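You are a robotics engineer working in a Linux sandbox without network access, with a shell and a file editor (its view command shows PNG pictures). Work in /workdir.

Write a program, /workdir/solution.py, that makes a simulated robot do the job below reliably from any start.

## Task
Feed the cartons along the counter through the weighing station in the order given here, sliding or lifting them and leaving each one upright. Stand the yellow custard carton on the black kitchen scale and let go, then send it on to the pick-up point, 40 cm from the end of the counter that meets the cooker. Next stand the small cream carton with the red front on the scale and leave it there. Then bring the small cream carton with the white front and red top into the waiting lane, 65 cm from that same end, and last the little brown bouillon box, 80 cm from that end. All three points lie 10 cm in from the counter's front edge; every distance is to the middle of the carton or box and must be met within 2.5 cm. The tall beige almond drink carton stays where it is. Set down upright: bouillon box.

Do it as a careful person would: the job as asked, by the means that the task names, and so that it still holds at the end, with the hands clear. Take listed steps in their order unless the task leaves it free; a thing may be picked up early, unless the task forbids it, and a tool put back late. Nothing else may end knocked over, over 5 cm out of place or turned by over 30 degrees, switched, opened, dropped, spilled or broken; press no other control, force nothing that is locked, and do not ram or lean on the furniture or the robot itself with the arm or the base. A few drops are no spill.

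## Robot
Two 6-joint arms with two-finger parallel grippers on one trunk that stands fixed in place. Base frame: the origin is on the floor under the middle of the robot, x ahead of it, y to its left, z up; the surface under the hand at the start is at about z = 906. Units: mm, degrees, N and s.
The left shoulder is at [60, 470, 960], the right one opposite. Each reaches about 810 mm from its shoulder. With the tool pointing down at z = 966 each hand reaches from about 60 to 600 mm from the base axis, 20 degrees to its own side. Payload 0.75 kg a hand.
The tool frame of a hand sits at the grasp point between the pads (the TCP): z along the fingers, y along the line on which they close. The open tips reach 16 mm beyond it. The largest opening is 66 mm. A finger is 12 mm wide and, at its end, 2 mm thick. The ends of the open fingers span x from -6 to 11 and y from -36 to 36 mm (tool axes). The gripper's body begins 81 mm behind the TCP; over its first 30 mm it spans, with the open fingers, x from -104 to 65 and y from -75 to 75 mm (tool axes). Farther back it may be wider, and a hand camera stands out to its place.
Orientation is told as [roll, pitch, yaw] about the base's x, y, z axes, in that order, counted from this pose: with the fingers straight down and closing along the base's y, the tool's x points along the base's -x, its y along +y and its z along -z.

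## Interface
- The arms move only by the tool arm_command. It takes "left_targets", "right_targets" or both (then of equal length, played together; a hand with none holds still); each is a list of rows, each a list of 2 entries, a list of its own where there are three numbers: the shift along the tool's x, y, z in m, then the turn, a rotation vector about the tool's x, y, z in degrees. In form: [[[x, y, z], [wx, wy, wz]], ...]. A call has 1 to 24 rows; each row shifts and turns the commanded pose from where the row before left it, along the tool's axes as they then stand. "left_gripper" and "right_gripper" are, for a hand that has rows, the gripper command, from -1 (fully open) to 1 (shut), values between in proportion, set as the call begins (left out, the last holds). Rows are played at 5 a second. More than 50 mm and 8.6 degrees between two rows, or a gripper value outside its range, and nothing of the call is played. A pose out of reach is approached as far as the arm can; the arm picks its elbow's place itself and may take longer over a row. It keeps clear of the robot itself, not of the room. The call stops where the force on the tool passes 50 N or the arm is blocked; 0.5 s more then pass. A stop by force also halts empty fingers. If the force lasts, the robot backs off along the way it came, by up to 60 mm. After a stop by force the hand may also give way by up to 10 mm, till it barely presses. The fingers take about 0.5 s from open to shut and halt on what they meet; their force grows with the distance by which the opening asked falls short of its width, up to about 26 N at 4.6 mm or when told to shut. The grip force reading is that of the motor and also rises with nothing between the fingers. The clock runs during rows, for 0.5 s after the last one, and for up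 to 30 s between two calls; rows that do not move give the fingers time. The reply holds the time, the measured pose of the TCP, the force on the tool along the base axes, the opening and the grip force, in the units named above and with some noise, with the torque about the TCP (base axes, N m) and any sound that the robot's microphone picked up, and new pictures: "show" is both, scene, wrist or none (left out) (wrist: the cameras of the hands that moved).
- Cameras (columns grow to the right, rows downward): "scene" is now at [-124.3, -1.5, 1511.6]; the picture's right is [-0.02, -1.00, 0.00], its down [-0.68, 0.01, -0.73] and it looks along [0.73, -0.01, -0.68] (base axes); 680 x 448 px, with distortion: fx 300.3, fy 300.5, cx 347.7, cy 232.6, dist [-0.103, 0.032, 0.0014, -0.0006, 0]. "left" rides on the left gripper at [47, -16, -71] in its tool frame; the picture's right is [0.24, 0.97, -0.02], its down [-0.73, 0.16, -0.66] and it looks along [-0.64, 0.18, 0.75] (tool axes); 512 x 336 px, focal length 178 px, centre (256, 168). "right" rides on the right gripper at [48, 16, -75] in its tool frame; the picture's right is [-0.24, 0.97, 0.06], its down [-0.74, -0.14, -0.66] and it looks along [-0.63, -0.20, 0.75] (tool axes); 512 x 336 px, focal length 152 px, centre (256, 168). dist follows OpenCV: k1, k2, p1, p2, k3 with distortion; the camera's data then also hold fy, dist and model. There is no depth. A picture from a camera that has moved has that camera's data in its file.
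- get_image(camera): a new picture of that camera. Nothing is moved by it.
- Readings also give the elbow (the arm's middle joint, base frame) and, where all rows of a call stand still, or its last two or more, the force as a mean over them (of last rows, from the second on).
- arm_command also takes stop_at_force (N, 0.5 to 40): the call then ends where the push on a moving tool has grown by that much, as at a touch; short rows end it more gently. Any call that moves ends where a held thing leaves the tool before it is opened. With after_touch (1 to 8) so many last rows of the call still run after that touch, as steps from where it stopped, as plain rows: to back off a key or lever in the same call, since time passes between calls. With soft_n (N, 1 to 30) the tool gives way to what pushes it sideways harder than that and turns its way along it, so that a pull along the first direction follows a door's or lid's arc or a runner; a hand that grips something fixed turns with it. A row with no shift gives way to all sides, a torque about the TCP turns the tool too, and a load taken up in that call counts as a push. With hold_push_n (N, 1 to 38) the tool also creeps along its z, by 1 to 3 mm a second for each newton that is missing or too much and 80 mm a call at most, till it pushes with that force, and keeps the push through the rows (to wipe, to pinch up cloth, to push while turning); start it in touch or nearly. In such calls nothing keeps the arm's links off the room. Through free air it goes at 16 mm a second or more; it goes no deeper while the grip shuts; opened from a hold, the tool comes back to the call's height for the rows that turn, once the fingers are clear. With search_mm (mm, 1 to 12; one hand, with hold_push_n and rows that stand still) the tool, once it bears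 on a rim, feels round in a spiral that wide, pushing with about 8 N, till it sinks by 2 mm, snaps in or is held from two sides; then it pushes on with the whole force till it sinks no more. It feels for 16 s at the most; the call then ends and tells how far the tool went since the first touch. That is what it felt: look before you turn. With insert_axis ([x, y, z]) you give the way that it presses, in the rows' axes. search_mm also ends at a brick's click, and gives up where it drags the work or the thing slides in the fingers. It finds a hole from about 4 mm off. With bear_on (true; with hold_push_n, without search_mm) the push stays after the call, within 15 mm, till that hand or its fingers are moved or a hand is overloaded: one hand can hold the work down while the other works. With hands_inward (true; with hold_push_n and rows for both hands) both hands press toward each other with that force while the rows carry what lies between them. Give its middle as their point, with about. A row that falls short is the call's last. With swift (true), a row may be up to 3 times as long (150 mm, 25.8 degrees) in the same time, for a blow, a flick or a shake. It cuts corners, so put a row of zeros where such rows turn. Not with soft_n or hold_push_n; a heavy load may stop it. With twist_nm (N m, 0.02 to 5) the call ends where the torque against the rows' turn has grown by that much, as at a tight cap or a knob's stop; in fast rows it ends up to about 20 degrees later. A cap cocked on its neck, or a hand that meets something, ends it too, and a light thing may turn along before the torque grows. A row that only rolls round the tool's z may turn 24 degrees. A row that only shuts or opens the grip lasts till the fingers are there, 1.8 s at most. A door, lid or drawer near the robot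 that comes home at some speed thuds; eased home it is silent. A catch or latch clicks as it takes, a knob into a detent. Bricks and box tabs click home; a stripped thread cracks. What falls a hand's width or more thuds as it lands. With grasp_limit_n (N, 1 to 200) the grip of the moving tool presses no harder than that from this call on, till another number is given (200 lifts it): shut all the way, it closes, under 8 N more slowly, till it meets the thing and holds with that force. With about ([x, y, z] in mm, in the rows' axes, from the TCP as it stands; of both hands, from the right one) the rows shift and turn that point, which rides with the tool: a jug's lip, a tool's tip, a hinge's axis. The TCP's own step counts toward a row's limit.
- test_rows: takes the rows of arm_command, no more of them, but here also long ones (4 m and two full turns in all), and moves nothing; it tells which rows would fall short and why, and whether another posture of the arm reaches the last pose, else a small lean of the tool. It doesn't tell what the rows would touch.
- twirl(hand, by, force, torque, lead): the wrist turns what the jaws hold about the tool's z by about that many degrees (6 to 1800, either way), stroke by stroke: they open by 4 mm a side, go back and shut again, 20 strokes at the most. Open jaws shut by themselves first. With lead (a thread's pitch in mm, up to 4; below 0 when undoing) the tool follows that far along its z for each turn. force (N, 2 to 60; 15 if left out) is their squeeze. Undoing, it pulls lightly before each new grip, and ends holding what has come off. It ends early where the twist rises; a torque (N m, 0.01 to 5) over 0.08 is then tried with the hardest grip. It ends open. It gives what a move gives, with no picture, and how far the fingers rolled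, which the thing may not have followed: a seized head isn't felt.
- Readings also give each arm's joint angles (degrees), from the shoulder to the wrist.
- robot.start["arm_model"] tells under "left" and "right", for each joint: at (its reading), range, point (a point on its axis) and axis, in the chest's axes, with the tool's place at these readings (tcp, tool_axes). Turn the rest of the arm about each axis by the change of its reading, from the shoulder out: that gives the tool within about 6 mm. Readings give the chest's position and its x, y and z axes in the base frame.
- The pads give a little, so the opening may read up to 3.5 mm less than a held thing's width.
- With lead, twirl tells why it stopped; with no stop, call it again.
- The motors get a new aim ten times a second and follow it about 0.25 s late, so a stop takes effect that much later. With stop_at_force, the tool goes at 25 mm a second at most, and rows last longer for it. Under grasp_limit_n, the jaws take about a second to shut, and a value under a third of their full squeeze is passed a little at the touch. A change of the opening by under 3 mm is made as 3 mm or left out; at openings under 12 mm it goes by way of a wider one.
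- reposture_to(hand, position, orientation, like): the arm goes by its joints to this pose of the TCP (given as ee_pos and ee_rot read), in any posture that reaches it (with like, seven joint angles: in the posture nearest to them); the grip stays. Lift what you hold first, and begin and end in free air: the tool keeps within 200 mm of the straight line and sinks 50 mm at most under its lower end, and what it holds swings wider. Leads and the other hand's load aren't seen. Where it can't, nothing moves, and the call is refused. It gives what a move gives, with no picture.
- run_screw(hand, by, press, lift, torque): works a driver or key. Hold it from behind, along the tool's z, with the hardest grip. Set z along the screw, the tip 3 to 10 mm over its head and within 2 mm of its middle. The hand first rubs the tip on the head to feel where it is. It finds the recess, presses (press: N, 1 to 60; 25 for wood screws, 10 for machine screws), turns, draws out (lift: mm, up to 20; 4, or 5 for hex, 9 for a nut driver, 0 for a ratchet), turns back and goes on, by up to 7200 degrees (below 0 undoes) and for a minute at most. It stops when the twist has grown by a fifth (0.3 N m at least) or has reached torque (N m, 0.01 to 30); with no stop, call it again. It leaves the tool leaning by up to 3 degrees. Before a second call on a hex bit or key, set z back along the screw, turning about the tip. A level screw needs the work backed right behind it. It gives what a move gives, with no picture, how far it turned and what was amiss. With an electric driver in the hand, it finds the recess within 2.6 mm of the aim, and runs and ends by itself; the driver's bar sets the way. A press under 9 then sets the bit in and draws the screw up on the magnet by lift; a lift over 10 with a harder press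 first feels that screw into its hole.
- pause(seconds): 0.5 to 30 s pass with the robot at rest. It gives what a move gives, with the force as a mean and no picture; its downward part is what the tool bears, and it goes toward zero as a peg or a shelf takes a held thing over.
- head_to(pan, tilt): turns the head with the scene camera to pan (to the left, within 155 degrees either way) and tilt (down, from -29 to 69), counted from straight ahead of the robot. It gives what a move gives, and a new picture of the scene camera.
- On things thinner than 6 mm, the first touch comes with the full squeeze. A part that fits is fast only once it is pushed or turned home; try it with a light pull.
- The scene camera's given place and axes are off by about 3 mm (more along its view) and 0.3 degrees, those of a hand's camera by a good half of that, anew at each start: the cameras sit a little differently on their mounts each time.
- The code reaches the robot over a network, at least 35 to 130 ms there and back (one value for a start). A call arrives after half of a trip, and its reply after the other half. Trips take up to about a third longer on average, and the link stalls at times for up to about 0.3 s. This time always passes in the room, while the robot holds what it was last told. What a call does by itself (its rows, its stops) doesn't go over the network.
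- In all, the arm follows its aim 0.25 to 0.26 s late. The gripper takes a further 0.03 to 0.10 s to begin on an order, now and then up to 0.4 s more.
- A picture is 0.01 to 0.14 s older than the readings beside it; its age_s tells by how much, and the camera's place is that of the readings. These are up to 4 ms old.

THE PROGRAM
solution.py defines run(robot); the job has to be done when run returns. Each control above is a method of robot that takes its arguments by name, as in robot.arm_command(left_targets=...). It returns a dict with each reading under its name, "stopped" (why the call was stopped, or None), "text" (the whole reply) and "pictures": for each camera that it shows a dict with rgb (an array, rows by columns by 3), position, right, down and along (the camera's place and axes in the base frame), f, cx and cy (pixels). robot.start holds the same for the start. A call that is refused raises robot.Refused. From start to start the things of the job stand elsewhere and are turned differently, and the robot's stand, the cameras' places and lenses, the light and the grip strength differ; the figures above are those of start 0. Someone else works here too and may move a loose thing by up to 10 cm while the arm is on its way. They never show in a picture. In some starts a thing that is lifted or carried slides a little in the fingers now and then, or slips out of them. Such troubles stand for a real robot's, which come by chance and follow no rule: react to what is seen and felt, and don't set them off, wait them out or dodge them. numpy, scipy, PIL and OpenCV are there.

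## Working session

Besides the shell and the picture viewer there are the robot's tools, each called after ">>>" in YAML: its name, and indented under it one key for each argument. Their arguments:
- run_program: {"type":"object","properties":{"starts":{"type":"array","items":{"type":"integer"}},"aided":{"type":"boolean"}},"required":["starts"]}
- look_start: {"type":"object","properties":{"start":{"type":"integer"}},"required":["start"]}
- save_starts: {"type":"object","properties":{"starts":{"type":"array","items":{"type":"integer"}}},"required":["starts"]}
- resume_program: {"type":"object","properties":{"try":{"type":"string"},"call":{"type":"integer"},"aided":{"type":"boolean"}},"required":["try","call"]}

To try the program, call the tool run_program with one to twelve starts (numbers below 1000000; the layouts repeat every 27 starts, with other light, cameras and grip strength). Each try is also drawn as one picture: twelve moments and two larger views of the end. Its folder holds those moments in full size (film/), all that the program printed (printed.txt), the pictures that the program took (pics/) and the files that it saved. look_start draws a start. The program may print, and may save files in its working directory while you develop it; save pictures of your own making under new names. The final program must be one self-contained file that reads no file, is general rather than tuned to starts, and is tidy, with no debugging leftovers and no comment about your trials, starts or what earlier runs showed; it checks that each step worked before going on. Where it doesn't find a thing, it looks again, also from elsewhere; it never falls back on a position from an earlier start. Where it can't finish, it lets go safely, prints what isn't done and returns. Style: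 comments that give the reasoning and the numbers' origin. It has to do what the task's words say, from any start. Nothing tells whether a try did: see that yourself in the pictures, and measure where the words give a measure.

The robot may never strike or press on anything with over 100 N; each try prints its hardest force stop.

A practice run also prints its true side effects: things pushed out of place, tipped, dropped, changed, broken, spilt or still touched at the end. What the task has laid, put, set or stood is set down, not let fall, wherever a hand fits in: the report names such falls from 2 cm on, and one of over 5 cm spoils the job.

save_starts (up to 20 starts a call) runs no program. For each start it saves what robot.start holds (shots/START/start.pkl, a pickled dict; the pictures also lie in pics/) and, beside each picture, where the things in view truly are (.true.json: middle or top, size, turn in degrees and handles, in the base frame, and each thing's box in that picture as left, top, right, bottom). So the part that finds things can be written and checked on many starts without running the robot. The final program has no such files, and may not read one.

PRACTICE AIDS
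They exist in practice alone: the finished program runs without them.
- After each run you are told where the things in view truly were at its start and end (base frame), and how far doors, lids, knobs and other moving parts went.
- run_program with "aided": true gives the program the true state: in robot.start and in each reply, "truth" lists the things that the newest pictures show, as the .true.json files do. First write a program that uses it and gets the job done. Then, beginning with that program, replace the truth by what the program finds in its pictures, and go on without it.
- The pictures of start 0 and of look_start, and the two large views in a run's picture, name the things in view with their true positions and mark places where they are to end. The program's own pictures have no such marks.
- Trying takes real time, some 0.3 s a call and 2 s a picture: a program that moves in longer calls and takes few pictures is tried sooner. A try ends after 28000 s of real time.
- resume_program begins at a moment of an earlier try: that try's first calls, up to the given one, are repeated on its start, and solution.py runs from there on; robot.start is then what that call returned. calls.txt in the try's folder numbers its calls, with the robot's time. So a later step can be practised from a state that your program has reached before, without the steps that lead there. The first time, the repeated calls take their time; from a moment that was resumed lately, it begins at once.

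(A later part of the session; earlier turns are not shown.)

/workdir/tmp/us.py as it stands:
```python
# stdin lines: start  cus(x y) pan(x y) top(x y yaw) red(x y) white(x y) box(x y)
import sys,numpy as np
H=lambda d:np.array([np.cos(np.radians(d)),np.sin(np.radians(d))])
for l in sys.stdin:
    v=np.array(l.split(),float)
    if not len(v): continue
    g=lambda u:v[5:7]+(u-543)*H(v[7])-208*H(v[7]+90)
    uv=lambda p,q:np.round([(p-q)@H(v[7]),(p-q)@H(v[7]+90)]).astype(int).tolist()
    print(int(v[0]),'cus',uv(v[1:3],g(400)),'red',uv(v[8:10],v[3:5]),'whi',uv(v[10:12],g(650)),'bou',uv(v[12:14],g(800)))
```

>>> run_program:
  starts: [407,413,414,415,416,417,418,419,420,421,422,423]

```text
start 407: the program ran to its end; ended at 492 s after 180 calls; force stops 0; side effects: none; picture: runs/046_start407/film.png
truly, at the start (base frame, mm): custard carton middle [675.0, -92.0, 980.0], turned -92.0 degrees; kitchen scale pan top [693.0, 78.0, 932.0], turned -82.0 degrees; counter worktop top [632.0, -15.0, 914.0], turned -84.0 degrees; light cream carton middle [675.0, -217.0, 980.0], turned -69.0 degrees; light cream carton middle [646.0, -339.0, 980.0], turned -125.0 degrees; bouillon box middle [547.0, -410.0, 950.0], turned -84.0 degrees; saucepan lid middle [404.0, 676.0, 1049.0], turned 6.0 degrees; saucepan middle [487.0, 684.0, 983.0], turned 6.0 degrees; cooker oven dial middle [249.0, 580.0, 837.0], turned to 0.0 degrees (shut 0.0, open 260.0); slotted spoon middle [660.0, 430.0, 1085.0], turned 162.0 degrees; wooden spoon middle [684.0, 373.0, 1072.0], turned -123.0 degrees; lid middle [646.0, -339.0, 1045.0], turned -125.0 degrees; cooker front right knob middle [238.0, 696.0, 837.0], turned to 0.0 degrees (shut 0.0, open 160.0);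 lid middle [675.0, -217.0, 1045.0], turned -69.0 degrees; wooden spatula middle [704.0, 461.0, 1071.0], turned 102.0 degrees; lid middle [675.0, -92.0, 1045.0], turned -92.0 degrees
truly, at the end (base frame, mm): custard carton middle [406.0, 111.0, 980.0], turned -129.0 degrees; kitchen scale pan top [693.0, 78.0, 932.0], turned -82.0 degrees; counter worktop top [632.0, -15.0, 914.0], turned -84.0 degrees; light cream carton middle [688.0, 82.0, 998.0], turned -59.0 degrees; light cream carton middle [432.0, -145.0, 980.0], turned -97.0 degrees; bouillon box middle [444.0, -296.0, 950.0], turned -109.0 degrees; saucepan lid middle [404.0, 676.0, 1049.0], turned 6.0 degrees; sponge middle [-29.0, -815.0, 930.0]; mug middle [144.0, -875.0, 961.0], turned 41.0 degrees; saucepan middle [487.0, 684.0, 983.0], turned 6.0 degrees; cooker oven dial middle [249.0, 580.0, 837.0], turned to 0.0 degrees (shut 0.0, open 260.0); cooker front right knob middle [238.0, 696.0, 837.0], turned to 0.0 degrees (shut 0.0, open 160.0); kettle switch middle [111.0, -985.0, 952.0], turned to 0.0 degrees (shut 0.0, open 14.0); cooker back right knob middle [226.0, 812.0, 837.0], turned to 0.0 degrees (shut 0.0, open 160.0); kettle lid middle [172.0, -1076.0, 1128.0], turned to -0.0 degrees (shut 0.0, open 82.0)
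truly, parts that move: cooker oven dial turns from 0 (shut) to 260 (open) degrees: 0 at the start, 0 to 0 on the way, 0 at the end; cooker front right knob turns from 0 (shut) to 160 (open) degrees: 0 at the start, 0 to 0 on the way, 0 at the end; cooker back right knob turns from 0 (shut) to 160 (open) degrees: 0 at the start, 0 to 0 on the way, 0 at the end; blender speed dial turns from 0 (shut) to 120 (open) degrees: 0 at the start, 0 to 0 on the way, 0 at the end; kitchen scale tare button slides from 0 (shut) to 2 (open) mm: -0 at the start, -0 to -0 on the way, -0 at the end; top counter drawer slides from 0 (shut) to 475 (open) mm: 0 at the start, 0 to 0 on the way, 0 at the end; kettle lid turns from 0 (shut) to 82 (open) degrees: -0 at the start, -0 to -0 on the way, -0 at the end; kettle switch turns from 0 (shut) to 14 (open) degrees: 0 at the start, 0 to 0 on the way, 0 at the end

start 413: the program ran to its end; ended at 255 s after 115 calls; force stops 0; side effects: none; picture: runs/046_start413/film.png
truly, at the start (base frame, mm): custard carton middle [478.0, -672.0, 979.0], turned -112.0 degrees; kitchen scale pan top [613.0, -613.0, 930.0], turned -142.0 degrees; light cream carton middle [365.0, -766.0, 979.0], turned 111.0 degrees; light cream carton middle [281.0, -856.0, 979.0], turned -45.0 degrees; bouillon box middle [150.0, -820.0, 948.0], turned -131.0 degrees; lid middle [478.0, -672.0, 1043.0], turned -112.0 degrees; kitchen scale tare button middle [505.0, -565.0, 931.0], slid to -0.0 (shut 0.0, open 2.0); lid middle [365.0, -766.0, 1043.0], turned 111.0 degrees; kitchen scale middle [602.0, -599.0, 921.0], turned -142.0 degrees
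truly, at the end (base frame, mm): custard carton middle [443.0, -441.0, 979.0], turned -105.0 degrees; kitchen scale pan top [613.0, -613.0, 930.0], turned -142.0 degrees; counter worktop top [509.0, -688.0, 912.0], turned -131.0 degrees; light cream carton middle [613.0, -615.0, 997.0], turned 141.0 degrees; light cream carton middle [282.0, -627.0, 979.0], turned -6.0 degrees; bouillon box middle [181.0, -733.0, 948.0], turned -105.0 degrees
truly, parts that move: kitchen scale tare button slides from 0 (shut) to 2 (open) mm: -0 at the start, -0 to -0 on the way, -0 at the end; blender speed dial turns from 0 (shut) to 120 (open) degrees: 0 at the start, 0 to 0 on the way, 0 at the end; top counter drawer slides from 0 (shut) to 475 (open) mm: 0 at the start, 0 to 0 on the way, 0 at the end

start 414: the program ran to its end; ended at 265 s after 123 calls; force stops 0; side effects: none; picture: runs/046_start414/film.png
truly, at the start (base frame, mm): custard carton middle [515.0, -384.0, 983.0], turned -106.0 degrees; kitchen scale pan top [597.0, -200.0, 935.0], turned -97.0 degrees; counter worktop top [578.0, -189.0, 917.0], turned -94.0 degrees; light cream carton middle [533.0, -479.0, 983.0], turned -159.0 degrees; light cream carton middle [449.0, -611.0, 983.0], turned -118.0 degrees; bouillon box middle [323.0, -607.0, 953.0], turned -94.0 degrees; lid middle [515.0, -384.0, 1048.0], turned -106.0 degrees; lid middle [533.0, -479.0, 1048.0], turned -159.0 degrees; saucepan lid middle [475.0, 531.0, 1052.0], turned -4.0 degrees; lid middle [449.0, -611.0, 1048.0], turned -118.0 degrees; kitchen scale tare button middle [487.0, -242.0, 936.0], slid to -0.0 (shut 0.0, open 2.0); saucepan middle [558.0, 525.0, 986.0], turned -4.0 degrees; cooker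 oven dial middle [306.0, 464.0, 840.0], turned to 0.0 degrees (shut 0.0, open 260.0); cooker front right knob middle [314.0, 580.0, 840.0], turned to 0.0 degrees (shut 0.0, open 160.0); kitchen scale middle [579.0, -198.0, 926.0], turned -97.0 degrees; blender jug middle [626.0, -641.0, 1169.0], turned -45.0 degrees
truly, at the end (base frame, mm): custard carton middle [378.0, -37.0, 983.0], turned -93.0 degrees; kitchen scale pan top [597.0, -200.0, 935.0], turned -97.0 degrees; counter worktop top [578.0, -189.0, 917.0], turned -94.0 degrees; light cream carton middle [600.0, -203.0, 1001.0], turned -130.0 degrees; light cream carton middle [360.0, -282.0, 983.0], turned -66.0 degrees; bouillon box middle [346.0, -431.0, 953.0], turned -69.0 degrees; saucepan lid middle [475.0, 531.0, 1052.0], turned -4.0 degrees; mug middle [-30.0, -941.0, 964.0], turned 29.0 degrees; cooker front right knob middle [314.0, 580.0, 840.0], turned to 0.0 degrees (shut 0.0, open 160.0); cooker back right knob middle [323.0, 695.0, 840.0], turned to 0.0 degrees (shut 0.0, open 160.0); saucepan middle [558.0, 525.0, 986.0], turned -4.0 degrees; cooker oven dial middle [306.0, 464.0, 840.0], turned to 0.0 degrees (shut 0.0, open 260.0); sponge middle [-213.0, -861.0, 933.0]; cooker back left knob middle [332.0, 811.0, 840.0], turned to 0.0 degrees (shut 0.0, open 160.0)
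truly, parts that move: kitchen scale tare button slides from 0 (shut) to 2 (open) mm: -0 at the start, -0 to -0 on the way, -0 at the end; cooker oven dial turns from 0 (shut) to 260 (open) degrees: 0 at the start, 0 to 0 on the way, 0 at the end; cooker front right knob turns from 0 (shut) to 160 (open) degrees: 0 at the start, 0 to 0 on the way, 0 at the end; cooker back right knob turns from 0 (shut) to 160 (open) degrees: 0 at the start, 0 to 0 on the way, 0 at the end; cooker back left knob turns from 0 (shut) to 160 (open) degrees: 0 at the start, 0 to 0 on the way, 0 at the end; blender speed dial turns from 0 (shut) to 120 (open) degrees: 0 at the start, 0 to 0 on the way, 0 at the end; top counter drawer slides from 0 (shut) to 475 (open) mm: 0 at the start, 0 to 0 on the way, 0 at the end

start 415: the program ran to its end; ended at 258 s after 114 calls; force stops 0; side effects: none; picture: runs/046_start415/film.png
truly, at the start (base frame, mm): custard carton middle [594.0, -196.0, 976.0], turned -78.0 degrees; kitchen scale pan top [642.0, -34.0, 928.0], turned -101.0 degrees; counter worktop top [627.0, -29.0, 910.0], turned -85.0 degrees; light cream carton middle [599.0, -321.0, 976.0], turned 171.0 degrees; light cream carton middle [598.0, -451.0, 976.0], turned -11.0 degrees; bouillon box middle [443.0, -492.0, 946.0], turned -85.0 degrees; saucepan lid middle [407.0, 665.0, 1045.0], turned 5.0 degrees; saucepan middle [490.0, 672.0, 978.0], turned 5.0 degrees; lid middle [599.0, -321.0, 1041.0], turned 171.0 degrees; lid middle [594.0, -196.0, 1041.0], turned -78.0 degrees; cooker oven dial middle [251.0, 570.0, 833.0], turned to 0.0 degrees (shut 0.0, open 260.0); slotted spoon middle [730.0, 452.0, 1081.0], turned 158.0 degrees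; lid middle [598.0, -451.0, 1041.0], turned -11.0 degrees; wooden spoon middle [749.0, 394.0, 1068.0], turned -127.0 degrees; wooden spatula middle [776.0, 480.0, 1067.0], turned 98.0 degrees; cooker front right knob middle [240.0, 686.0, 833.0], turned to 0.0 degrees (shut 0.0, open 160.0)
truly, at the end (base frame, mm): custard carton middle [400.0, 94.0, 976.0], turned -14.0 degrees; counter worktop top [627.0, -29.0, 910.0], turned -85.0 degrees; light cream carton middle [631.0, -45.0, 994.0], turned -152.0 degrees; light cream carton middle [423.0, -156.0, 976.0], turned 29.0 degrees; bouillon box middle [439.0, -303.0, 946.0], turned -59.0 degrees; saucepan lid middle [407.0, 665.0, 1045.0], turned 5.0 degrees; mug middle [137.0, -851.0, 957.0], turned 42.0 degrees; sponge middle [-44.0, -821.0, 926.0]; saucepan middle [490.0, 672.0, 978.0], turned 5.0 degrees; cooker oven dial middle [251.0, 570.0, 833.0], turned to 0.0 degrees (shut 0.0, open 260.0); cooker front right knob middle [240.0, 686.0, 833.0], turned to 0.0 degrees (shut 0.0, open 160.0); kettle switch middle [95.0, -993.0, 948.0], turned to 0.0 degrees (shut 0.0, open 14.0); cooker back right knob middle [230.0, 802.0, 833.0], turned to 0.0 degrees (shut 0.0, open 160.0); kettle lid middle [155.0, -1085.0, 1124.0], turned to -0.0 degrees (shut 0.0, open 82.0)
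truly, parts that move: cooker oven dial turns from 0 (shut) to 260 (open) degrees: 0 at the start, 0 to 0 on the way, 0 at the end; cooker front right knob turns from 0 (shut) to 160 (open) degrees: 0 at the start, 0 to 0 on the way, 0 at the end; cooker back right knob turns from 0 (shut) to 160 (open) degrees: 0 at the start, 0 to 0 on the way, 0 at the end; blender speed dial turns from 0 (shut) to 120 (open) degrees: 0 at the start, 0 to 0 on the way, 0 at the end; kitchen scale tare button slides from 0 (shut) to 2 (open) mm: -0 at the start, -0 to -0 on the way, -0 at the end; top counter drawer slides from 0 (shut) to 475 (open) mm: 0 at the start, 0 to 0 on the way, 0 at the end; microwave door turns from 0 (shut) to 100 (open) degrees: 0 at the start, 0 to 0 on the way, 0 at the end; kettle switch turns from 0 (shut) to 14 (open) degrees: 0 at the start, 0 to 0 on the way, 0 at the end

start 416: the program ran to its end; ended at 243 s after 113 calls; force stops 0; side effects: none; picture: runs/046_start416/film.png
truly, at the start (base frame, mm): custard carton middle [508.0, -193.0, 984.0], turned -98.0 degrees; kitchen scale pan top [544.0, 0.0, 936.0], turned -95.0 degrees; counter worktop top [578.0, -90.0, 918.0], turned -89.0 degrees; light cream carton middle [498.0, -306.0, 984.0], turned 133.0 degrees; light cream carton middle [450.0, -433.0, 984.0], turned 55.0 degrees; bouillon box middle [328.0, -480.0, 954.0], turned -89.0 degrees; lid middle [450.0, -433.0, 1049.0], turned 55.0 degrees; saucepan lid middle [413.0, 618.0, 1053.0], turned 1.0 degrees; lid middle [498.0, -306.0, 1049.0], turned 133.0 degrees; saucepan middle [496.0, 619.0, 987.0], turned 1.0 degrees; lid middle [508.0, -193.0, 1049.0], turned -98.0 degrees; blender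 speed dial middle [572.0, -475.0, 1003.0], turned to 0.0 degrees (shut 0.0, open 120.0); cooker oven dial middle [250.0, 537.0, 841.0], turned to 0.0 degrees (shut 0.0, open 260.0); cooker front right knob middle [249.0, 653.0, 841.0], turned to 0.0 degrees (shut 0.0, open 160.0); blender jug middle [662.0, -441.0, 1171.0], turned -54.0 degrees; blender lid middle [647.0, -421.0, 1280.0], turned -54.0 degrees
truly, at the end (base frame, mm): custard carton middle [369.0, 45.0, 984.0], turned -70.0 degrees; kitchen scale pan top [544.0, 0.0, 936.0], turned -95.0 degrees; counter worktop top [578.0, -90.0, 918.0], turned -89.0 degrees; light cream carton middle [549.0, -3.0, 1002.0], turned 157.0 degrees; light cream carton middle [370.0, -202.0, 984.0], turned 91.0 degrees; bouillon box middle [370.0, -354.0, 954.0], turned -89.0 degrees; saucepan lid middle [413.0, 618.0, 1053.0], turned 1.0 degrees; mug middle [41.0, -812.0, 965.0], turned 67.0 degrees; saucepan middle [496.0, 619.0, 987.0], turned 1.0 degrees; cooker front right knob middle [249.0, 653.0, 841.0], turned to 0.0 degrees (shut 0.0, open 160.0); cooker oven dial middle [250.0, 537.0, 841.0], turned to 0.0 degrees (shut 0.0, open 260.0); sponge middle [-152.0, -828.0, 934.0]; cooker back right knob middle [248.0, 769.0, 841.0], turned to 0.0 degrees (shut 0.0, open 160.0); kettle switch middle [-28.0, -1010.0, 956.0], turned to 0.0 degrees (shut 0.0, open 14.0); kettle lid middle [25.0, -1106.0, 1133.0], turned to -0.0 degrees (shut 0.0, open 82.0); cooker back left knob middle [246.0, 885.0, 841.0], turned to 0.0 degrees (shut 0.0, open 160.0)
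truly, parts that move: blender speed dial turns from 0 (shut) to 120 (open) degrees: 0 at the start, 0 to 0 on the way, 0 at the end; cooker oven dial turns from 0 (shut) to 260 (open) degrees: 0 at the start, 0 to 0 on the way, 0 at the end; cooker front right knob turns from 0 (shut) to 160 (open) degrees: 0 at the start, 0 to 0 on the way, 0 at the end; cooker back right knob turns from 0 (shut) to 160 (open) degrees: 0 at the start, 0 to 0 on the way, 0 at the end; cooker back left knob turns from 0 (shut) to 160 (open) degrees: 0 at the start, 0 to 0 on the way, 0 at the end; kitchen scale tare button slides from 0 (shut) to 2 (open) mm: -0 at the start, -0 to -0 on the way, -0 at the end; top counter drawer slides from 0 (shut) to 475 (open) mm: 0 at the start, 0 to 0 on the way, 0 at the end; kettle switch turns from 0 (shut) to 14 (open) degrees: 0 at the start, 0 to 0 on the way, 0 at the end

start 417: the program ran to its end; ended at 245 s after 109 calls; force stops 0; side effects: none; picture: runs/046_start417/film.png
truly, at the start (base frame, mm): custard carton middle [458.0, -193.0, 970.0], turned -77.0 degrees; kitchen scale pan top [546.0, -30.0, 922.0], turned -110.0 degrees; counter worktop top [536.0, -34.0, 904.0], turned -91.0 degrees; light cream carton middle [461.0, -315.0, 970.0], turned 171.0 degrees; light cream carton middle [414.0, -429.0, 970.0], turned 91.0 degrees; bouillon box middle [266.0, -469.0, 940.0], turned -91.0 degrees; lid middle [414.0, -429.0, 1035.0], turned 91.0 degrees; lid middle [461.0, -315.0, 1035.0], turned 171.0 degrees; saucepan lid middle [393.0, 679.0, 1039.0], turned -1.0 degrees; saucepan middle [476.0, 678.0, 973.0], turned -1.0 degrees; blender speed dial middle [567.0, -450.0, 988.0], turned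 to 0.0 degrees (shut 0.0, open 120.0); lid middle [458.0, -193.0, 1035.0], turned -77.0 degrees; blender jug middle [656.0, -486.0, 1156.0], turned -97.0 degrees; blender lid middle [659.0, -461.0, 1266.0], turned -97.0 degrees; wooden spatula middle [639.0, 373.0, 1061.0], turned 158.0 degrees; cooker oven dial middle [228.0, 603.0, 827.0], turned to 0.0 degrees (shut 0.0, open 260.0)
truly, at the end (base frame, mm): custard carton middle [332.0, 110.0, 970.0], turned -85.0 degrees; kitchen scale pan top [546.0, -30.0, 922.0], turned -110.0 degrees; counter worktop top [536.0, -34.0, 904.0], turned -91.0 degrees; light cream carton middle [546.0, -33.0, 988.0], turned -153.0 degrees; light cream carton middle [326.0, -140.0, 970.0], turned 135.0 degrees; bouillon box middle [320.0, -290.0, 940.0], turned -92.0 degrees; saucepan lid middle [393.0, 679.0, 1039.0], turned -1.0 degrees; mug middle [-65.0, -737.0, 951.0], turned 63.0 degrees; saucepan middle [476.0, 678.0, 973.0], turned -1.0 degrees; cooker oven dial middle [228.0, 603.0, 827.0], turned to 0.0 degrees (shut 0.0, open 260.0); sponge middle [-186.0, -728.0, 920.0]; cooker front right knob middle [230.0, 719.0, 827.0], turned to 0.0 degrees (shut 0.0, open 160.0); kettle lid middle [-49.0, -1032.0, 1118.0], turned to -0.0 degrees (shut 0.0, open 82.0); kettle switch middle [-99.0, -934.0, 942.0], turned to 0.0 degrees (shut 0.0, open 14.0); cooker back right knob middle [233.0, 835.0, 827.0], turned to 0.0 degrees (shut 0.0, open 160.0); kettle middle [-77.0, -1031.0, 1018.0], turned 179.0 degrees
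truly, parts that move: blender speed dial turns from 0 (shut) to 120 (open) degrees: 0 at the start, 0 to 0 on the way, 0 at the end; cooker oven dial turns from 0 (shut) to 260 (open) degrees: 0 at the start, 0 to 0 on the way, 0 at the end; cooker front right knob turns from 0 (shut) to 160 (open) degrees: 0 at the start, 0 to 0 on the way, 0 at the end; cooker back right knob turns from 0 (shut) to 160 (open) degrees: 0 at the start, 0 to 0 on the way, 0 at the end; microwave door turns from 0 (shut) to 100 (open) degrees: 0 at the start, 0 to 0 on the way, 0 at the end; kitchen scale tare button slides from 0 (shut) to 2 (open) mm: -0 at the start, -0 to -0 on the way, -0 at the end; top counter drawer slides from 0 (shut) to 475 (open) mm: 0 at the start, 0 to 0 on the way, 0 at the end; kettle lid turns from 0 (shut) to 82 (open) degrees: -0 at the start, -0 to -0 on the way, -0 at the end

start 418: the program ran to its end; ended at 389 s after 167 calls; force stops 0; side effects: none; picture: runs/046_start418/film.png
truly, at the start (base frame, mm): custard carton middle [548.0, -96.0, 982.0], turned -100.0 degrees; kitchen scale pan top [614.0, 61.0, 933.0], turned -87.0 degrees; light cream carton middle [541.0, -228.0, 982.0], turned -128.0 degrees; light cream carton middle [490.0, -354.0, 982.0], turned 133.0 degrees; bouillon box middle [365.0, -401.0, 951.0], turned -92.0 degrees; lid middle [490.0, -354.0, 1046.0], turned 133.0 degrees; saucepan lid middle [453.0, 648.0, 1051.0], turned -2.0 degrees; saucepan middle [536.0, 645.0, 984.0], turned -2.0 degrees; lid middle [541.0, -228.0, 1046.0], turned -128.0 degrees; blender speed dial middle [583.0, -436.0, 1000.0], turned to 0.0 degrees (shut 0.0, open 120.0); cooker oven dial middle [286.0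, 574.0, 838.0], turned to 0.0 degrees (shut 0.0, open 260.0); lid middle [548.0, -96.0, 1046.0], turned -100.0 degrees; wooden spatula middle [728.0, 352.0, 1073.0], turned 165.0 degrees; cooker front right knob middle [291.0, 691.0, 838.0], turned to 0.0 degrees (shut 0.0, open 160.0); blender jug middle [675.0, -464.0, 1168.0], turned -91.0 degrees; slotted spoon middle [735.0, 298.0, 1086.0], turned -135.0 degrees
truly, at the end (base frame, mm): custard carton middle [379.0, 87.0, 982.0], turned -46.0 degrees; kitchen scale pan top [614.0, 61.0, 933.0], turned -87.0 degrees; counter worktop top [585.0, -67.0, 916.0], turned -92.0 degrees; light cream carton middle [602.0, 66.0, 1000.0], turned -122.0 degrees; light cream carton middle [373.0, -167.0, 982.0], turned 162.0 degrees; bouillon box middle [365.0, -320.0, 951.0], turned -93.0 degrees; mug middle [16.0, -773.0, 963.0], turned 35.0 degrees; saucepan lid middle [453.0, 648.0, 1051.0], turned -2.0 degrees; saucepan middle [536.0, 645.0, 984.0], turned -2.0 degrees; cooker oven dial middle [286.0, 574.0, 838.0], turned to 0.0 degrees (shut 0.0, open 260.0); sponge middle [-179.0, -770.0, 932.0]; cooker front right knob middle [291.0, 691.0, 838.0], turned to 0.0 degrees (shut 0.0, open 160.0); kettle switch middle [-64.0, -957.0, 953.0], turned to 0.0 degrees (shut 0.0, open 14.0); kettle lid middle [-15.0, -1056.0, 1130.0], turned to -0.0 degrees (shut 0.0, open 82.0); cooker back right knob middle [295.0, 807.0, 838.0], turned to 0.0 degrees (shut 0.0, open 160.0); kettle middle [-43.0, -1055.0, 1029.0], turned 178.0 degrees
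truly, parts that move: blender speed dial turns from 0 (shut) to 120 (open) degrees: 0 at the start, 0 to 0 on the way, 0 at the end; cooker oven dial turns from 0 (shut) to 260 (open) degrees: 0 at the start, 0 to 0 on the way, 0 at the end; cooker front right knob turns from 0 (shut) to 160 (open) degrees: 0 at the start, 0 to 0 on the way, 0 at the end; cooker back right knob turns from 0 (shut) to 160 (open) degrees: 0 at the start, 0 to 0 on the way, 0 at the end; microwave door turns from 0 (shut) to 100 (open) degrees: 0 at the start, 0 to 0 on the way, 0 at the end; kitchen scale tare button slides from 0 (shut) to 2 (open) mm: -0 at the start, -0 to -0 on the way, -0 at the end; top counter drawer slides from 0 (shut) to 475 (open) mm: 0 at the start, 0 to 0 on the way, 0 at the end; kettle lid turns from 0 (shut) to 82 (open) degrees: -0 at the start, -0 to -0 on the way, -0 at the end

start 419: the program ran to its end; ended at 225 s after 106 calls; force stops 0; side effects: none; picture: runs/046_start419/film.png
truly, at the start (base frame, mm): custard carton middle [514.0, -680.0, 979.0], turned -139.0 degrees; kitchen scale pan top [668.0, -540.0, 930.0], turned -128.0 degrees; counter worktop top [566.0, -645.0, 912.0], turned -130.0 degrees; light cream carton middle [415.0, -717.0, 979.0], turned -110.0 degrees; light cream carton middle [326.0, -807.0, 979.0], turned 68.0 degrees; bouillon box middle [212.0, -791.0, 948.0], turned -130.0 degrees; lid middle [415.0, -717.0, 1043.0], turned -110.0 degrees; lid middle [514.0, -680.0, 1043.0], turned -139.0 degrees; kitchen scale tare button middle [552.0, -518.0, 931.0], slid to -0.0 (shut 0.0, open 2.0); lid middle [326.0, -807.0, 1043.0], turned 68.0 degrees; kitchen scale middle [654.0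, -529.0, 921.0], turned -128.0 degrees; blender speed dial middle [502.0, -834.0, 997.0], turned to 0.0 degrees (shut 0.0, open 120.0)
truly, at the end (base frame, mm): custard carton middle [490.0, -404.0, 979.0], turned -129.0 degrees; kitchen scale pan top [668.0, -540.0, 930.0], turned -128.0 degrees; counter worktop top [566.0, -645.0, 912.0], turned -130.0 degrees; light cream carton middle [669.0, -544.0, 997.0], turned -89.0 degrees; light cream carton middle [336.0, -595.0, 979.0], turned 95.0 degrees; bouillon box middle [240.0, -706.0, 948.0], turned -104.0 degrees; lid middle [336.0, -595.0, 1043.0], turned 95.0 degrees
truly, parts that move: kitchen scale tare button slides from 0 (shut) to 2 (open) mm: -0 at the start, -0 to -0 on the way, -0 at the end; blender speed dial turns from 0 (shut) to 120 (open) degrees: 0 at the start, 0 to 0 on the way, 0 at the end; top counter drawer slides from 0 (shut) to 475 (open) mm: 0 at the start, 0 to 0 on the way, 0 at the end

start 420: the program ran to its end; ended at 244 s after 110 calls; force stops 0; side effects: none; picture: runs/046_start420/film.png
truly, at the start (base frame, mm): custard carton middle [517.0, -173.0, 984.0], turned -107.0 degrees; kitchen scale pan top [585.0, -3.0, 936.0], turned -93.0 degrees; counter worktop top [599.0, -83.0, 918.0], turned -90.0 degrees; light cream carton middle [500.0, -281.0, 984.0], turned -76.0 degrees; light cream carton middle [460.0, -400.0, 984.0], turned 59.0 degrees; bouillon box middle [374.0, -434.0, 954.0], turned -90.0 degrees; lid middle [460.0, -400.0, 1049.0], turned 59.0 degrees; lid middle [500.0, -281.0, 1049.0], turned -76.0 degrees; saucepan lid middle [442.0, 627.0, 1053.0], turned 0.0 degrees; blender speed dial middle [552.0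, -349.0, 1003.0], turned to 0.0 degrees (shut 0.0, open 120.0); blender jug middle [612.0, -424.0, 1170.0], turned -126.0 degrees; saucepan middle [525.0, 627.0, 987.0], turned 0.0 degrees; blender lid middle [627.0, -404.0, 1280.0], turned -126.0 degrees; blender middle [627.0, -404.0, 993.0], turned -126.0 degrees; lid middle [517.0, -173.0, 1049.0], turned -107.0 degrees; cooker oven dial middle [278.0, 547.0, 841.0], turned to 0.0 degrees (shut 0.0, open 260.0)
truly, at the end (base frame, mm): custard carton middle [388.0, 54.0, 984.0], turned -43.0 degrees; kitchen scale pan top [585.0, -3.0, 936.0], turned -93.0 degrees; counter worktop top [599.0, -83.0, 918.0], turned -90.0 degrees; light cream carton middle [576.0, -9.0, 1002.0], turned -35.0 degrees; light cream carton middle [389.0, -190.0, 984.0], turned 88.0 degrees; bouillon box middle [385.0, -341.0, 954.0], turned -90.0 degrees; mug middle [27.0, -784.0, 965.0], turned 26.0 degrees; saucepan lid middle [442.0, 627.0, 1053.0], turned 0.0 degrees; saucepan middle [525.0, 627.0, 987.0], turned 0.0 degrees; sponge middle [-141.0, -812.0, 934.0]; cooker front right knob middle [278.0, 664.0, 841.0], turned to 0.0 degrees (shut 0.0, open 160.0); cooker oven dial middle [278.0, 547.0, 841.0], turned to 0.0 degrees (shut 0.0, open 260.0); cooker back right knob middle [278.0, 780.0, 841.0], turned to 0.0 degrees (shut 0.0, open 160.0); kettle switch middle [-18.0, -996.0, 956.0], turned to 0.0 degrees (shut 0.0, open 14.0); kettle lid middle [34.0, -1093.0, 1133.0], turned to -0.0 degrees (shut 0.0, open 82.0); cooker back left knob middle [279.0, 896.0, 841.0], turned to 0.0 degrees (shut 0.0, open 160.0)
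truly, parts that move: blender speed dial turns from 0 (shut) to 120 (open) degrees: 0 at the start, 0 to 0 on the way, 0 at the end; cooker oven dial turns from 0 (shut) to 260 (open) degrees: 0 at the start, 0 to 0 on the way, 0 at the end; cooker front right knob turns from 0 (shut) to 160 (open) degrees: 0 at the start, 0 to 0 on the way, 0 at the end; cooker back right knob turns from 0 (shut) to 160 (open) degrees: 0 at the start, 0 to 0 on the way, 0 at the end; cooker back left knob turns from 0 (shut) to 160 (open) degrees: 0 at the start, 0 to 0 on the way, 0 at the end; kitchen scale tare button slides from 0 (shut) to 2 (open) mm: -0 at the start, -0 to -0 on the way, -0 at the end; top counter drawer slides from 0 (shut) to 475 (open) mm: 0 at the start, 0 to 0 on the way, 0 at the end; kettle switch turns from 0 (shut) to 14 (open) degrees: 0 at the start, 0 to 0 on the way, 0 at the end

start 421: the program ran to its end; ended at 300 s after 144 calls; force stops 0; side effects: none; picture: runs/046_start421/film.png
truly, at the start (base frame, mm): custard carton middle [486.0, -127.0, 969.0], turned -93.0 degrees; kitchen scale pan top [538.0, 21.0, 921.0], turned -92.0 degrees; counter worktop top [551.0, -47.0, 903.0], turned -92.0 degrees; light cream carton middle [464.0, -271.0, 969.0], turned 88.0 degrees; light cream carton middle [400.0, -367.0, 969.0], turned 105.0 degrees; bouillon box middle [299.0, -393.0, 939.0], turned -92.0 degrees; lid middle [400.0, -367.0, 1034.0], turned 105.0 degrees; lid middle [464.0, -271.0, 1034.0], turned 88.0 degrees; saucepan lid middle [415.0, 667.0, 1038.0], turned -2.0 degrees; blender speed dial middle [499.0, -378.0, 988.0], turned to 0.0 degrees (shut 0.0, open 120.0); saucepan middle [498.0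, 664.0, 972.0], turned -2.0 degrees; blender jug middle [592.0, -402.0, 1155.0], turned -89.0 degrees; lid middle [486.0, -127.0, 1034.0], turned -93.0 degrees; blender lid middle [592.0, -377.0, 1265.0], turned -89.0 degrees; cooker oven dial middle [249.0, 592.0, 826.0], turned to 0.0 degrees (shut 0.0, open 260.0); blender middle [592.0, -377.0, 978.0], turned -89.0 degrees
truly, at the end (base frame, mm): custard carton middle [347.0, 94.0, 969.0], turned -69.0 degrees; kitchen scale pan top [538.0, 21.0, 921.0], turned -92.0 degrees; counter worktop top [551.0, -47.0, 903.0], turned -92.0 degrees; light cream carton middle [531.0, 7.0, 987.0], turned 138.0 degrees; light cream carton middle [337.0, -152.0, 969.0], turned 136.0 degrees; bouillon box middle [332.0, -302.0, 939.0], turned -92.0 degrees; saucepan lid middle [415.0, 667.0, 1038.0], turned -2.0 degrees; mug middle [25.0, -830.0, 950.0], turned -27.0 degrees; saucepan middle [498.0, 664.0, 972.0], turned -2.0 degrees; cooker oven dial middle [249.0, 592.0, 826.0], turned to 0.0 degrees (shut 0.0, open 260.0); cooker front right knob middle [253.0, 708.0, 826.0], turned to 0.0 degrees (shut 0.0, open 160.0); sponge middle [-209.0, -754.0, 919.0]; kettle switch middle [-92.0, -941.0, 941.0], turned to 0.0 degrees (shut 0.0, open 14.0); kettle lid middle [-43.0, -1040.0, 1118.0], turned to -0.0 degrees (shut 0.0, open 82.0); cooker back right knob middle [256.0, 825.0, 826.0], turned to 0.0 degrees (shut 0.0, open 160.0); kettle middle [-71.0, -1039.0, 1017.0], turned 178.0 degrees
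truly, parts that move: blender speed dial turns from 0 (shut) to 120 (open) degrees: 0 at the start, 0 to 0 on the way, 0 at the end; cooker oven dial turns from 0 (shut) to 260 (open) degrees: 0 at the start, 0 to 0 on the way, 0 at the end; cooker front right knob turns from 0 (shut) to 160 (open) degrees: 0 at the start, 0 to 0 on the way, 0 at the end; cooker back right knob turns from 0 (shut) to 160 (open) degrees: 0 at the start, 0 to 0 on the way, 0 at the end; kitchen scale tare button slides from 0 (shut) to 2 (open) mm: -0 at the start, -0 to -0 on the way, -0 at the end; top counter drawer slides from 0 (shut) to 475 (open) mm: 0 at the start, 0 to 0 on the way, 0 at the end; kettle switch turns from 0 (shut) to 14 (open) degrees: 0 at the start, 0 to 0 on the way, 0 at the end; kettle lid turns from 0 (shut) to 82 (open) degrees: -0 at the start, -0 to -0 on the way, -0 at the end
The right arm stopped while moving the custard carton: stopped in row 5 (right hand): the held thing left the tool; the commanded pose is now the measured one

start 422: the program ran to its end; ended at 392 s after 172 calls; force stops 0; side effects: none; picture: runs/046_start422/film.png
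truly, at the start (base frame, mm): custard carton middle [565.0, -127.0, 985.0], turned -88.0 degrees; kitchen scale pan top [632.0, 74.0, 936.0], turned -83.0 degrees; counter worktop top [627.0, -46.0, 918.0], turned -87.0 degrees; light cream carton middle [569.0, -230.0, 985.0], turned 27.0 degrees; light cream carton middle [546.0, -358.0, 985.0], turned 11.0 degrees; bouillon box middle [430.0, -411.0, 954.0], turned -87.0 degrees; saucepan lid middle [431.0, 654.0, 1054.0], turned 3.0 degrees; lid middle [569.0, -230.0, 1049.0], turned 27.0 degrees; saucepan middle [514.0, 659.0, 987.0], turned 3.0 degrees; lid middle [546.0, -358.0, 1049.0], turned 11.0 degrees; lid middle [565.0, -127.0, 1049.0], turned -88.0 degrees; cooker oven dial middle [272.0, 565.0, 841.0], turned to 0.0 degrees (shut 0.0, open 260.0); cooker front right knob middle [265.0, 681.0, 841.0], turned to 0.0 degrees (shut 0.0, open 160.0); slotted spoon middle [697.0, 369.0, 1089.0], turned 142.0 degrees; wooden spoon middle [699.0, 307.0, 1077.0], turned -144.0 degrees
truly, at the end (base frame, mm): custard carton middle [406.0, 81.0, 985.0], turned -68.0 degrees; kitchen scale pan top [632.0, 74.0, 936.0], turned -83.0 degrees; counter worktop top [627.0, -46.0, 918.0], turned -87.0 degrees; light cream carton middle [620.0, 81.0, 1003.0], turned 56.0 degrees; light cream carton middle [424.0, -168.0, 985.0], turned 53.0 degrees; bouillon box middle [429.0, -317.0, 954.0], turned -87.0 degrees; mug middle [157.0, -809.0, 966.0], turned -31.0 degrees; saucepan lid middle [431.0, 654.0, 1054.0], turned 3.0 degrees; sponge middle [-69.0, -816.0, 935.0]; saucepan middle [514.0, 659.0, 987.0], turned 3.0 degrees; cooker oven dial middle [272.0, 565.0, 841.0], turned to 0.0 degrees (shut 0.0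, open 260.0); cooker front right knob middle [265.0, 681.0, 841.0], turned to 0.0 degrees (shut 0.0, open 160.0); cooker back right knob middle [259.0, 797.0, 841.0], turned to 0.0 degrees (shut 0.0, open 160.0); kettle switch middle [63.0, -992.0, 956.0], turned to 0.0 degrees (shut 0.0, open 14.0); kettle lid middle [120.0, -1086.0, 1133.0], turned to -0.0 degrees (shut 0.0, open 82.0)
truly, parts that move: cooker oven dial turns from 0 (shut) to 260 (open) degrees: 0 at the start, 0 to 0 on the way, 0 at the end; cooker front right knob turns from 0 (shut) to 160 (open) degrees: 0 at the start, 0 to 0 on the way, 0 at the end; cooker back right knob turns from 0 (shut) to 160 (open) degrees: 0 at the start, 0 to 0 on the way, 0 at the end; blender speed dial turns from 0 (shut) to 120 (open) degrees: 0 at the start, 0 to 0 on the way, 0 at the end; kitchen scale tare button slides from 0 (shut) to 2 (open) mm: -0 at the start, -0 to -0 on the way, -0 at the end; top counter drawer slides from 0 (shut) to 475 (open) mm: 0 at the start, 0 to 0 on the way, 0 at the end; kettle lid turns from 0 (shut) to 82 (open) degrees: -0 at the start, -0 to -0 on the way, -0 at the end; kettle switch turns from 0 (shut) to 14 (open) degrees: 0 at the start, 0 to 0 on the way, 0 at the end

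start 423: the program ran to its end; ended at 299 s after 127 calls; force stops 0; side effects: none; picture: runs/046_start423/film.png
truly, at the start (base frame, mm): custard carton middle [487.0, -136.0, 982.0], turned -99.0 degrees; kitchen scale pan top [578.0, 46.0, 934.0], turned -106.0 degrees; counter worktop top [561.0, -88.0, 916.0], turned -94.0 degrees; light cream carton middle [510.0, -228.0, 982.0], turned 103.0 degrees; light cream carton middle [451.0, -357.0, 982.0], turned 85.0 degrees; bouillon box middle [324.0, -400.0, 952.0], turned -94.0 degrees; lid middle [451.0, -357.0, 1047.0], turned 85.0 degrees; blender speed dial middle [503.0, -384.0, 1000.0], turned to 0.0 degrees (shut 0.0, open 120.0); saucepan lid middle [448.0, 631.0, 1051.0], turned -4.0 degrees; blender jug middle [583.0, -438.0, 1168.0], turned -109.0 degrees; lid middle [510.0, -228.0, 1047.0], turned 103.0 degrees; saucepan middle [531.0, 626.0, 985.0], turned -4.0 degrees; blender lid middle [591.0, -414.0, 1278.0], turned -109.0 degrees; blender middle [591.0, -414.0, 991.0], turned -109.0 degrees; lid middle [487.0, -136.0, 1047.0], turned -99.0 degrees; cooker oven dial middle [280.0, 561.0, 839.0], turned to 0.0 degrees (shut 0.0, open 260.0)
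truly, at the end (base frame, mm): custard carton middle [356.0, 72.0, 982.0], turned -98.0 degrees; kitchen scale pan top [578.0, 46.0, 934.0], turned -106.0 degrees; counter worktop top [561.0, -88.0, 916.0], turned -94.0 degrees; light cream carton middle [570.0, 36.0, 1000.0], turned 150.0 degrees; light cream carton middle [343.0, -186.0, 982.0], turned 123.0 degrees; bouillon box middle [336.0, -335.0, 952.0], turned -119.0 degrees; saucepan lid middle [448.0, 631.0, 1051.0], turned -4.0 degrees; mug middle [-71.0, -792.0, 963.0], turned 35.0 degrees; saucepan middle [531.0, 626.0, 985.0], turned -4.0 degrees; cooker oven dial middle [280.0, 561.0, 839.0], turned to 0.0 degrees (shut 0.0, open 260.0); cooker front right knob middle [287.0, 677.0, 839.0], turned to 0.0 degrees (shut 0.0, open 160.0); sponge middle [-222.0, -770.0, 932.0]; cooker back right knob middle [295.0, 793.0, 839.0], turned to 0.0 degrees (shut 0.0, open 160.0); kettle switch middle [-111.0, -960.0, 954.0], turned to 0.0 degrees (shut 0.0, open 14.0); kettle lid middle [-65.0, -1061.0, 1130.0], turned to -0.0 degrees (shut 0.0, open 82.0); kettle middle [-93.0, -1058.0, 1030.0], turned 176.0 degrees
truly, parts that move: blender speed dial turns from 0 (shut) to 120 (open) degrees: 0 at the start, 0 to 0 on the way, 0 at the end; cooker oven dial turns from 0 (shut) to 260 (open) degrees: 0 at the start, 0 to 0 on the way, 0 at the end; cooker front right knob turns from 0 (shut) to 160 (open) degrees: 0 at the start, 0 to 0 on the way, 0 at the end; cooker back right knob turns from 0 (shut) to 160 (open) degrees: 0 at the start, 0 to 0 on the way, 0 at the end; kitchen scale tare button slides from 0 (shut) to 2 (open) mm: -0 at the start, -0 to -0 on the way, -0 at the end; top counter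 drawer slides from 0 (shut) to 475 (open) mm: 0 at the start, 0 to 0 on the way, 0 at the end; kettle switch turns from 0 (shut) to 14 (open) degrees: 0 at the start, 0 to 0 on the way, 0 at the end; kettle lid turns from 0 (shut) to 82 (open) degrees: -0 at the start, -0 to -0 on the way, -0 at the end
```

```bash
cd /workdir && python3 tmp/us.py <<'EOF'
407 406 111 693 78 632 -15 -84 688 82 432 -145 444 -296
413 443 -441 613 -613 509 -688 -131 613 -615 282 -627 181 -733
414 378 -37 597 -200 578 -189 -94 600 -203 360 -282 346 -431
415 400 94 642 -34 627 -29 -85 631 -45 423 -156 439 -303
416 369 45 544 0 578 -90 -89 549 -3 370 -202 370 -354
417 332 110 546 -30 536 -34 -91 546 -33 326 -140 320 -290
418 379 87 614 61 585 -67 -92 602 66 373 -167 365 -320
419 490 -404 668 -540 566 -645 -130 669 -544 336 -595 240 -706
420 388 54 585 -3 599 -83 -90 576 -9 389 -190 385 -341
421 347 94 538 21 551 -47 -92 531 7 337 -152 332 -302
422 406 81 632 74 627 -46 -87 620 81 424 -168 429 -317
423 356 72 578 46 561 -88 -94 570 36 343 -186 336 -335
EOF
grep -hE "ALARM|LOST|pick False" runs/046*/trace.txt | cut -c1-100; grep -h " lower" runs/046*/trace.txt | tr -d '[]' | awk '{print $5, $7}' | sort -g | sed -n '1p;$p'; grep -h " lower" runs/046*/trace.txt | tr -d '[]' | awk '$5>3.5||$7>12'; grep -h " pick True gap 2[34]" runs/046*/trace.txt | awk '{printf "%s ", $7}'
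```

```text
407 cus [-6, -4] red [-5, -5] whi [1, -4] bou [3, -8]
413 cus [0, -4] red [2, 1] whi [-4, -3] bou [-8, -10]
414 cus [5, -2] red [3, 3] whi [1, -3] bou [1, -7]
415 cus [1, -7] red [10, -12] whi [2, -6] bou [0, -3]
416 cus [4, 1] red [3, 5] whi [1, -2] bou [3, -5]
417 cus [3, 2] red [3, 0] whi [3, 0] bou [3, -3]
418 cus [-4, -3] red [-5, -12] whi [0, 0] bou [4, -3]
419 cus [7, -5] red [2, 3] whi [3, 0] bou [-1, -3]
420 cus [6, -3] red [6, -9] whi [0, -2] bou [1, -6]
421 cus [9, -1] red [14, -7] whi [5, -2] bou [5, -2]
422 cus [5, -6] red [-8, -12] whi [4, -1] bou [3, -4]
423 cus [-2, -8] red [11, -7] whi [6, -3] bou [5, 1]
 27   recheck red LOST
 27  ALARM ['red']
-0.8 7.0
6.6 18.6
107   lower -3.8 -1.9  1.  push 12.4
103   lower -1.5 -0.8  6.6 push 18.6
0.5 0.66 0.68 0.67 0.76 0.67 0.76 0.52 0.64 0.7 0.63 0.64 0.74 0.57 
```

```bash
cd /workdir && ./build.sh a_core.py b_calib.py c_see.py d_plan.py e_job.py && grep -cE "open\(|pickle|truth|development" solution.py; md5sum solution.py; cp solution.py tmp/final_$(md5sum solution.py | cut -c1-4).py; cp -r src tmp/src_$(md5sum solution.py | cut -c1-4)
```

```text
0
cc71ed641f9057fcf157a174e9fd259f  solution.py
```

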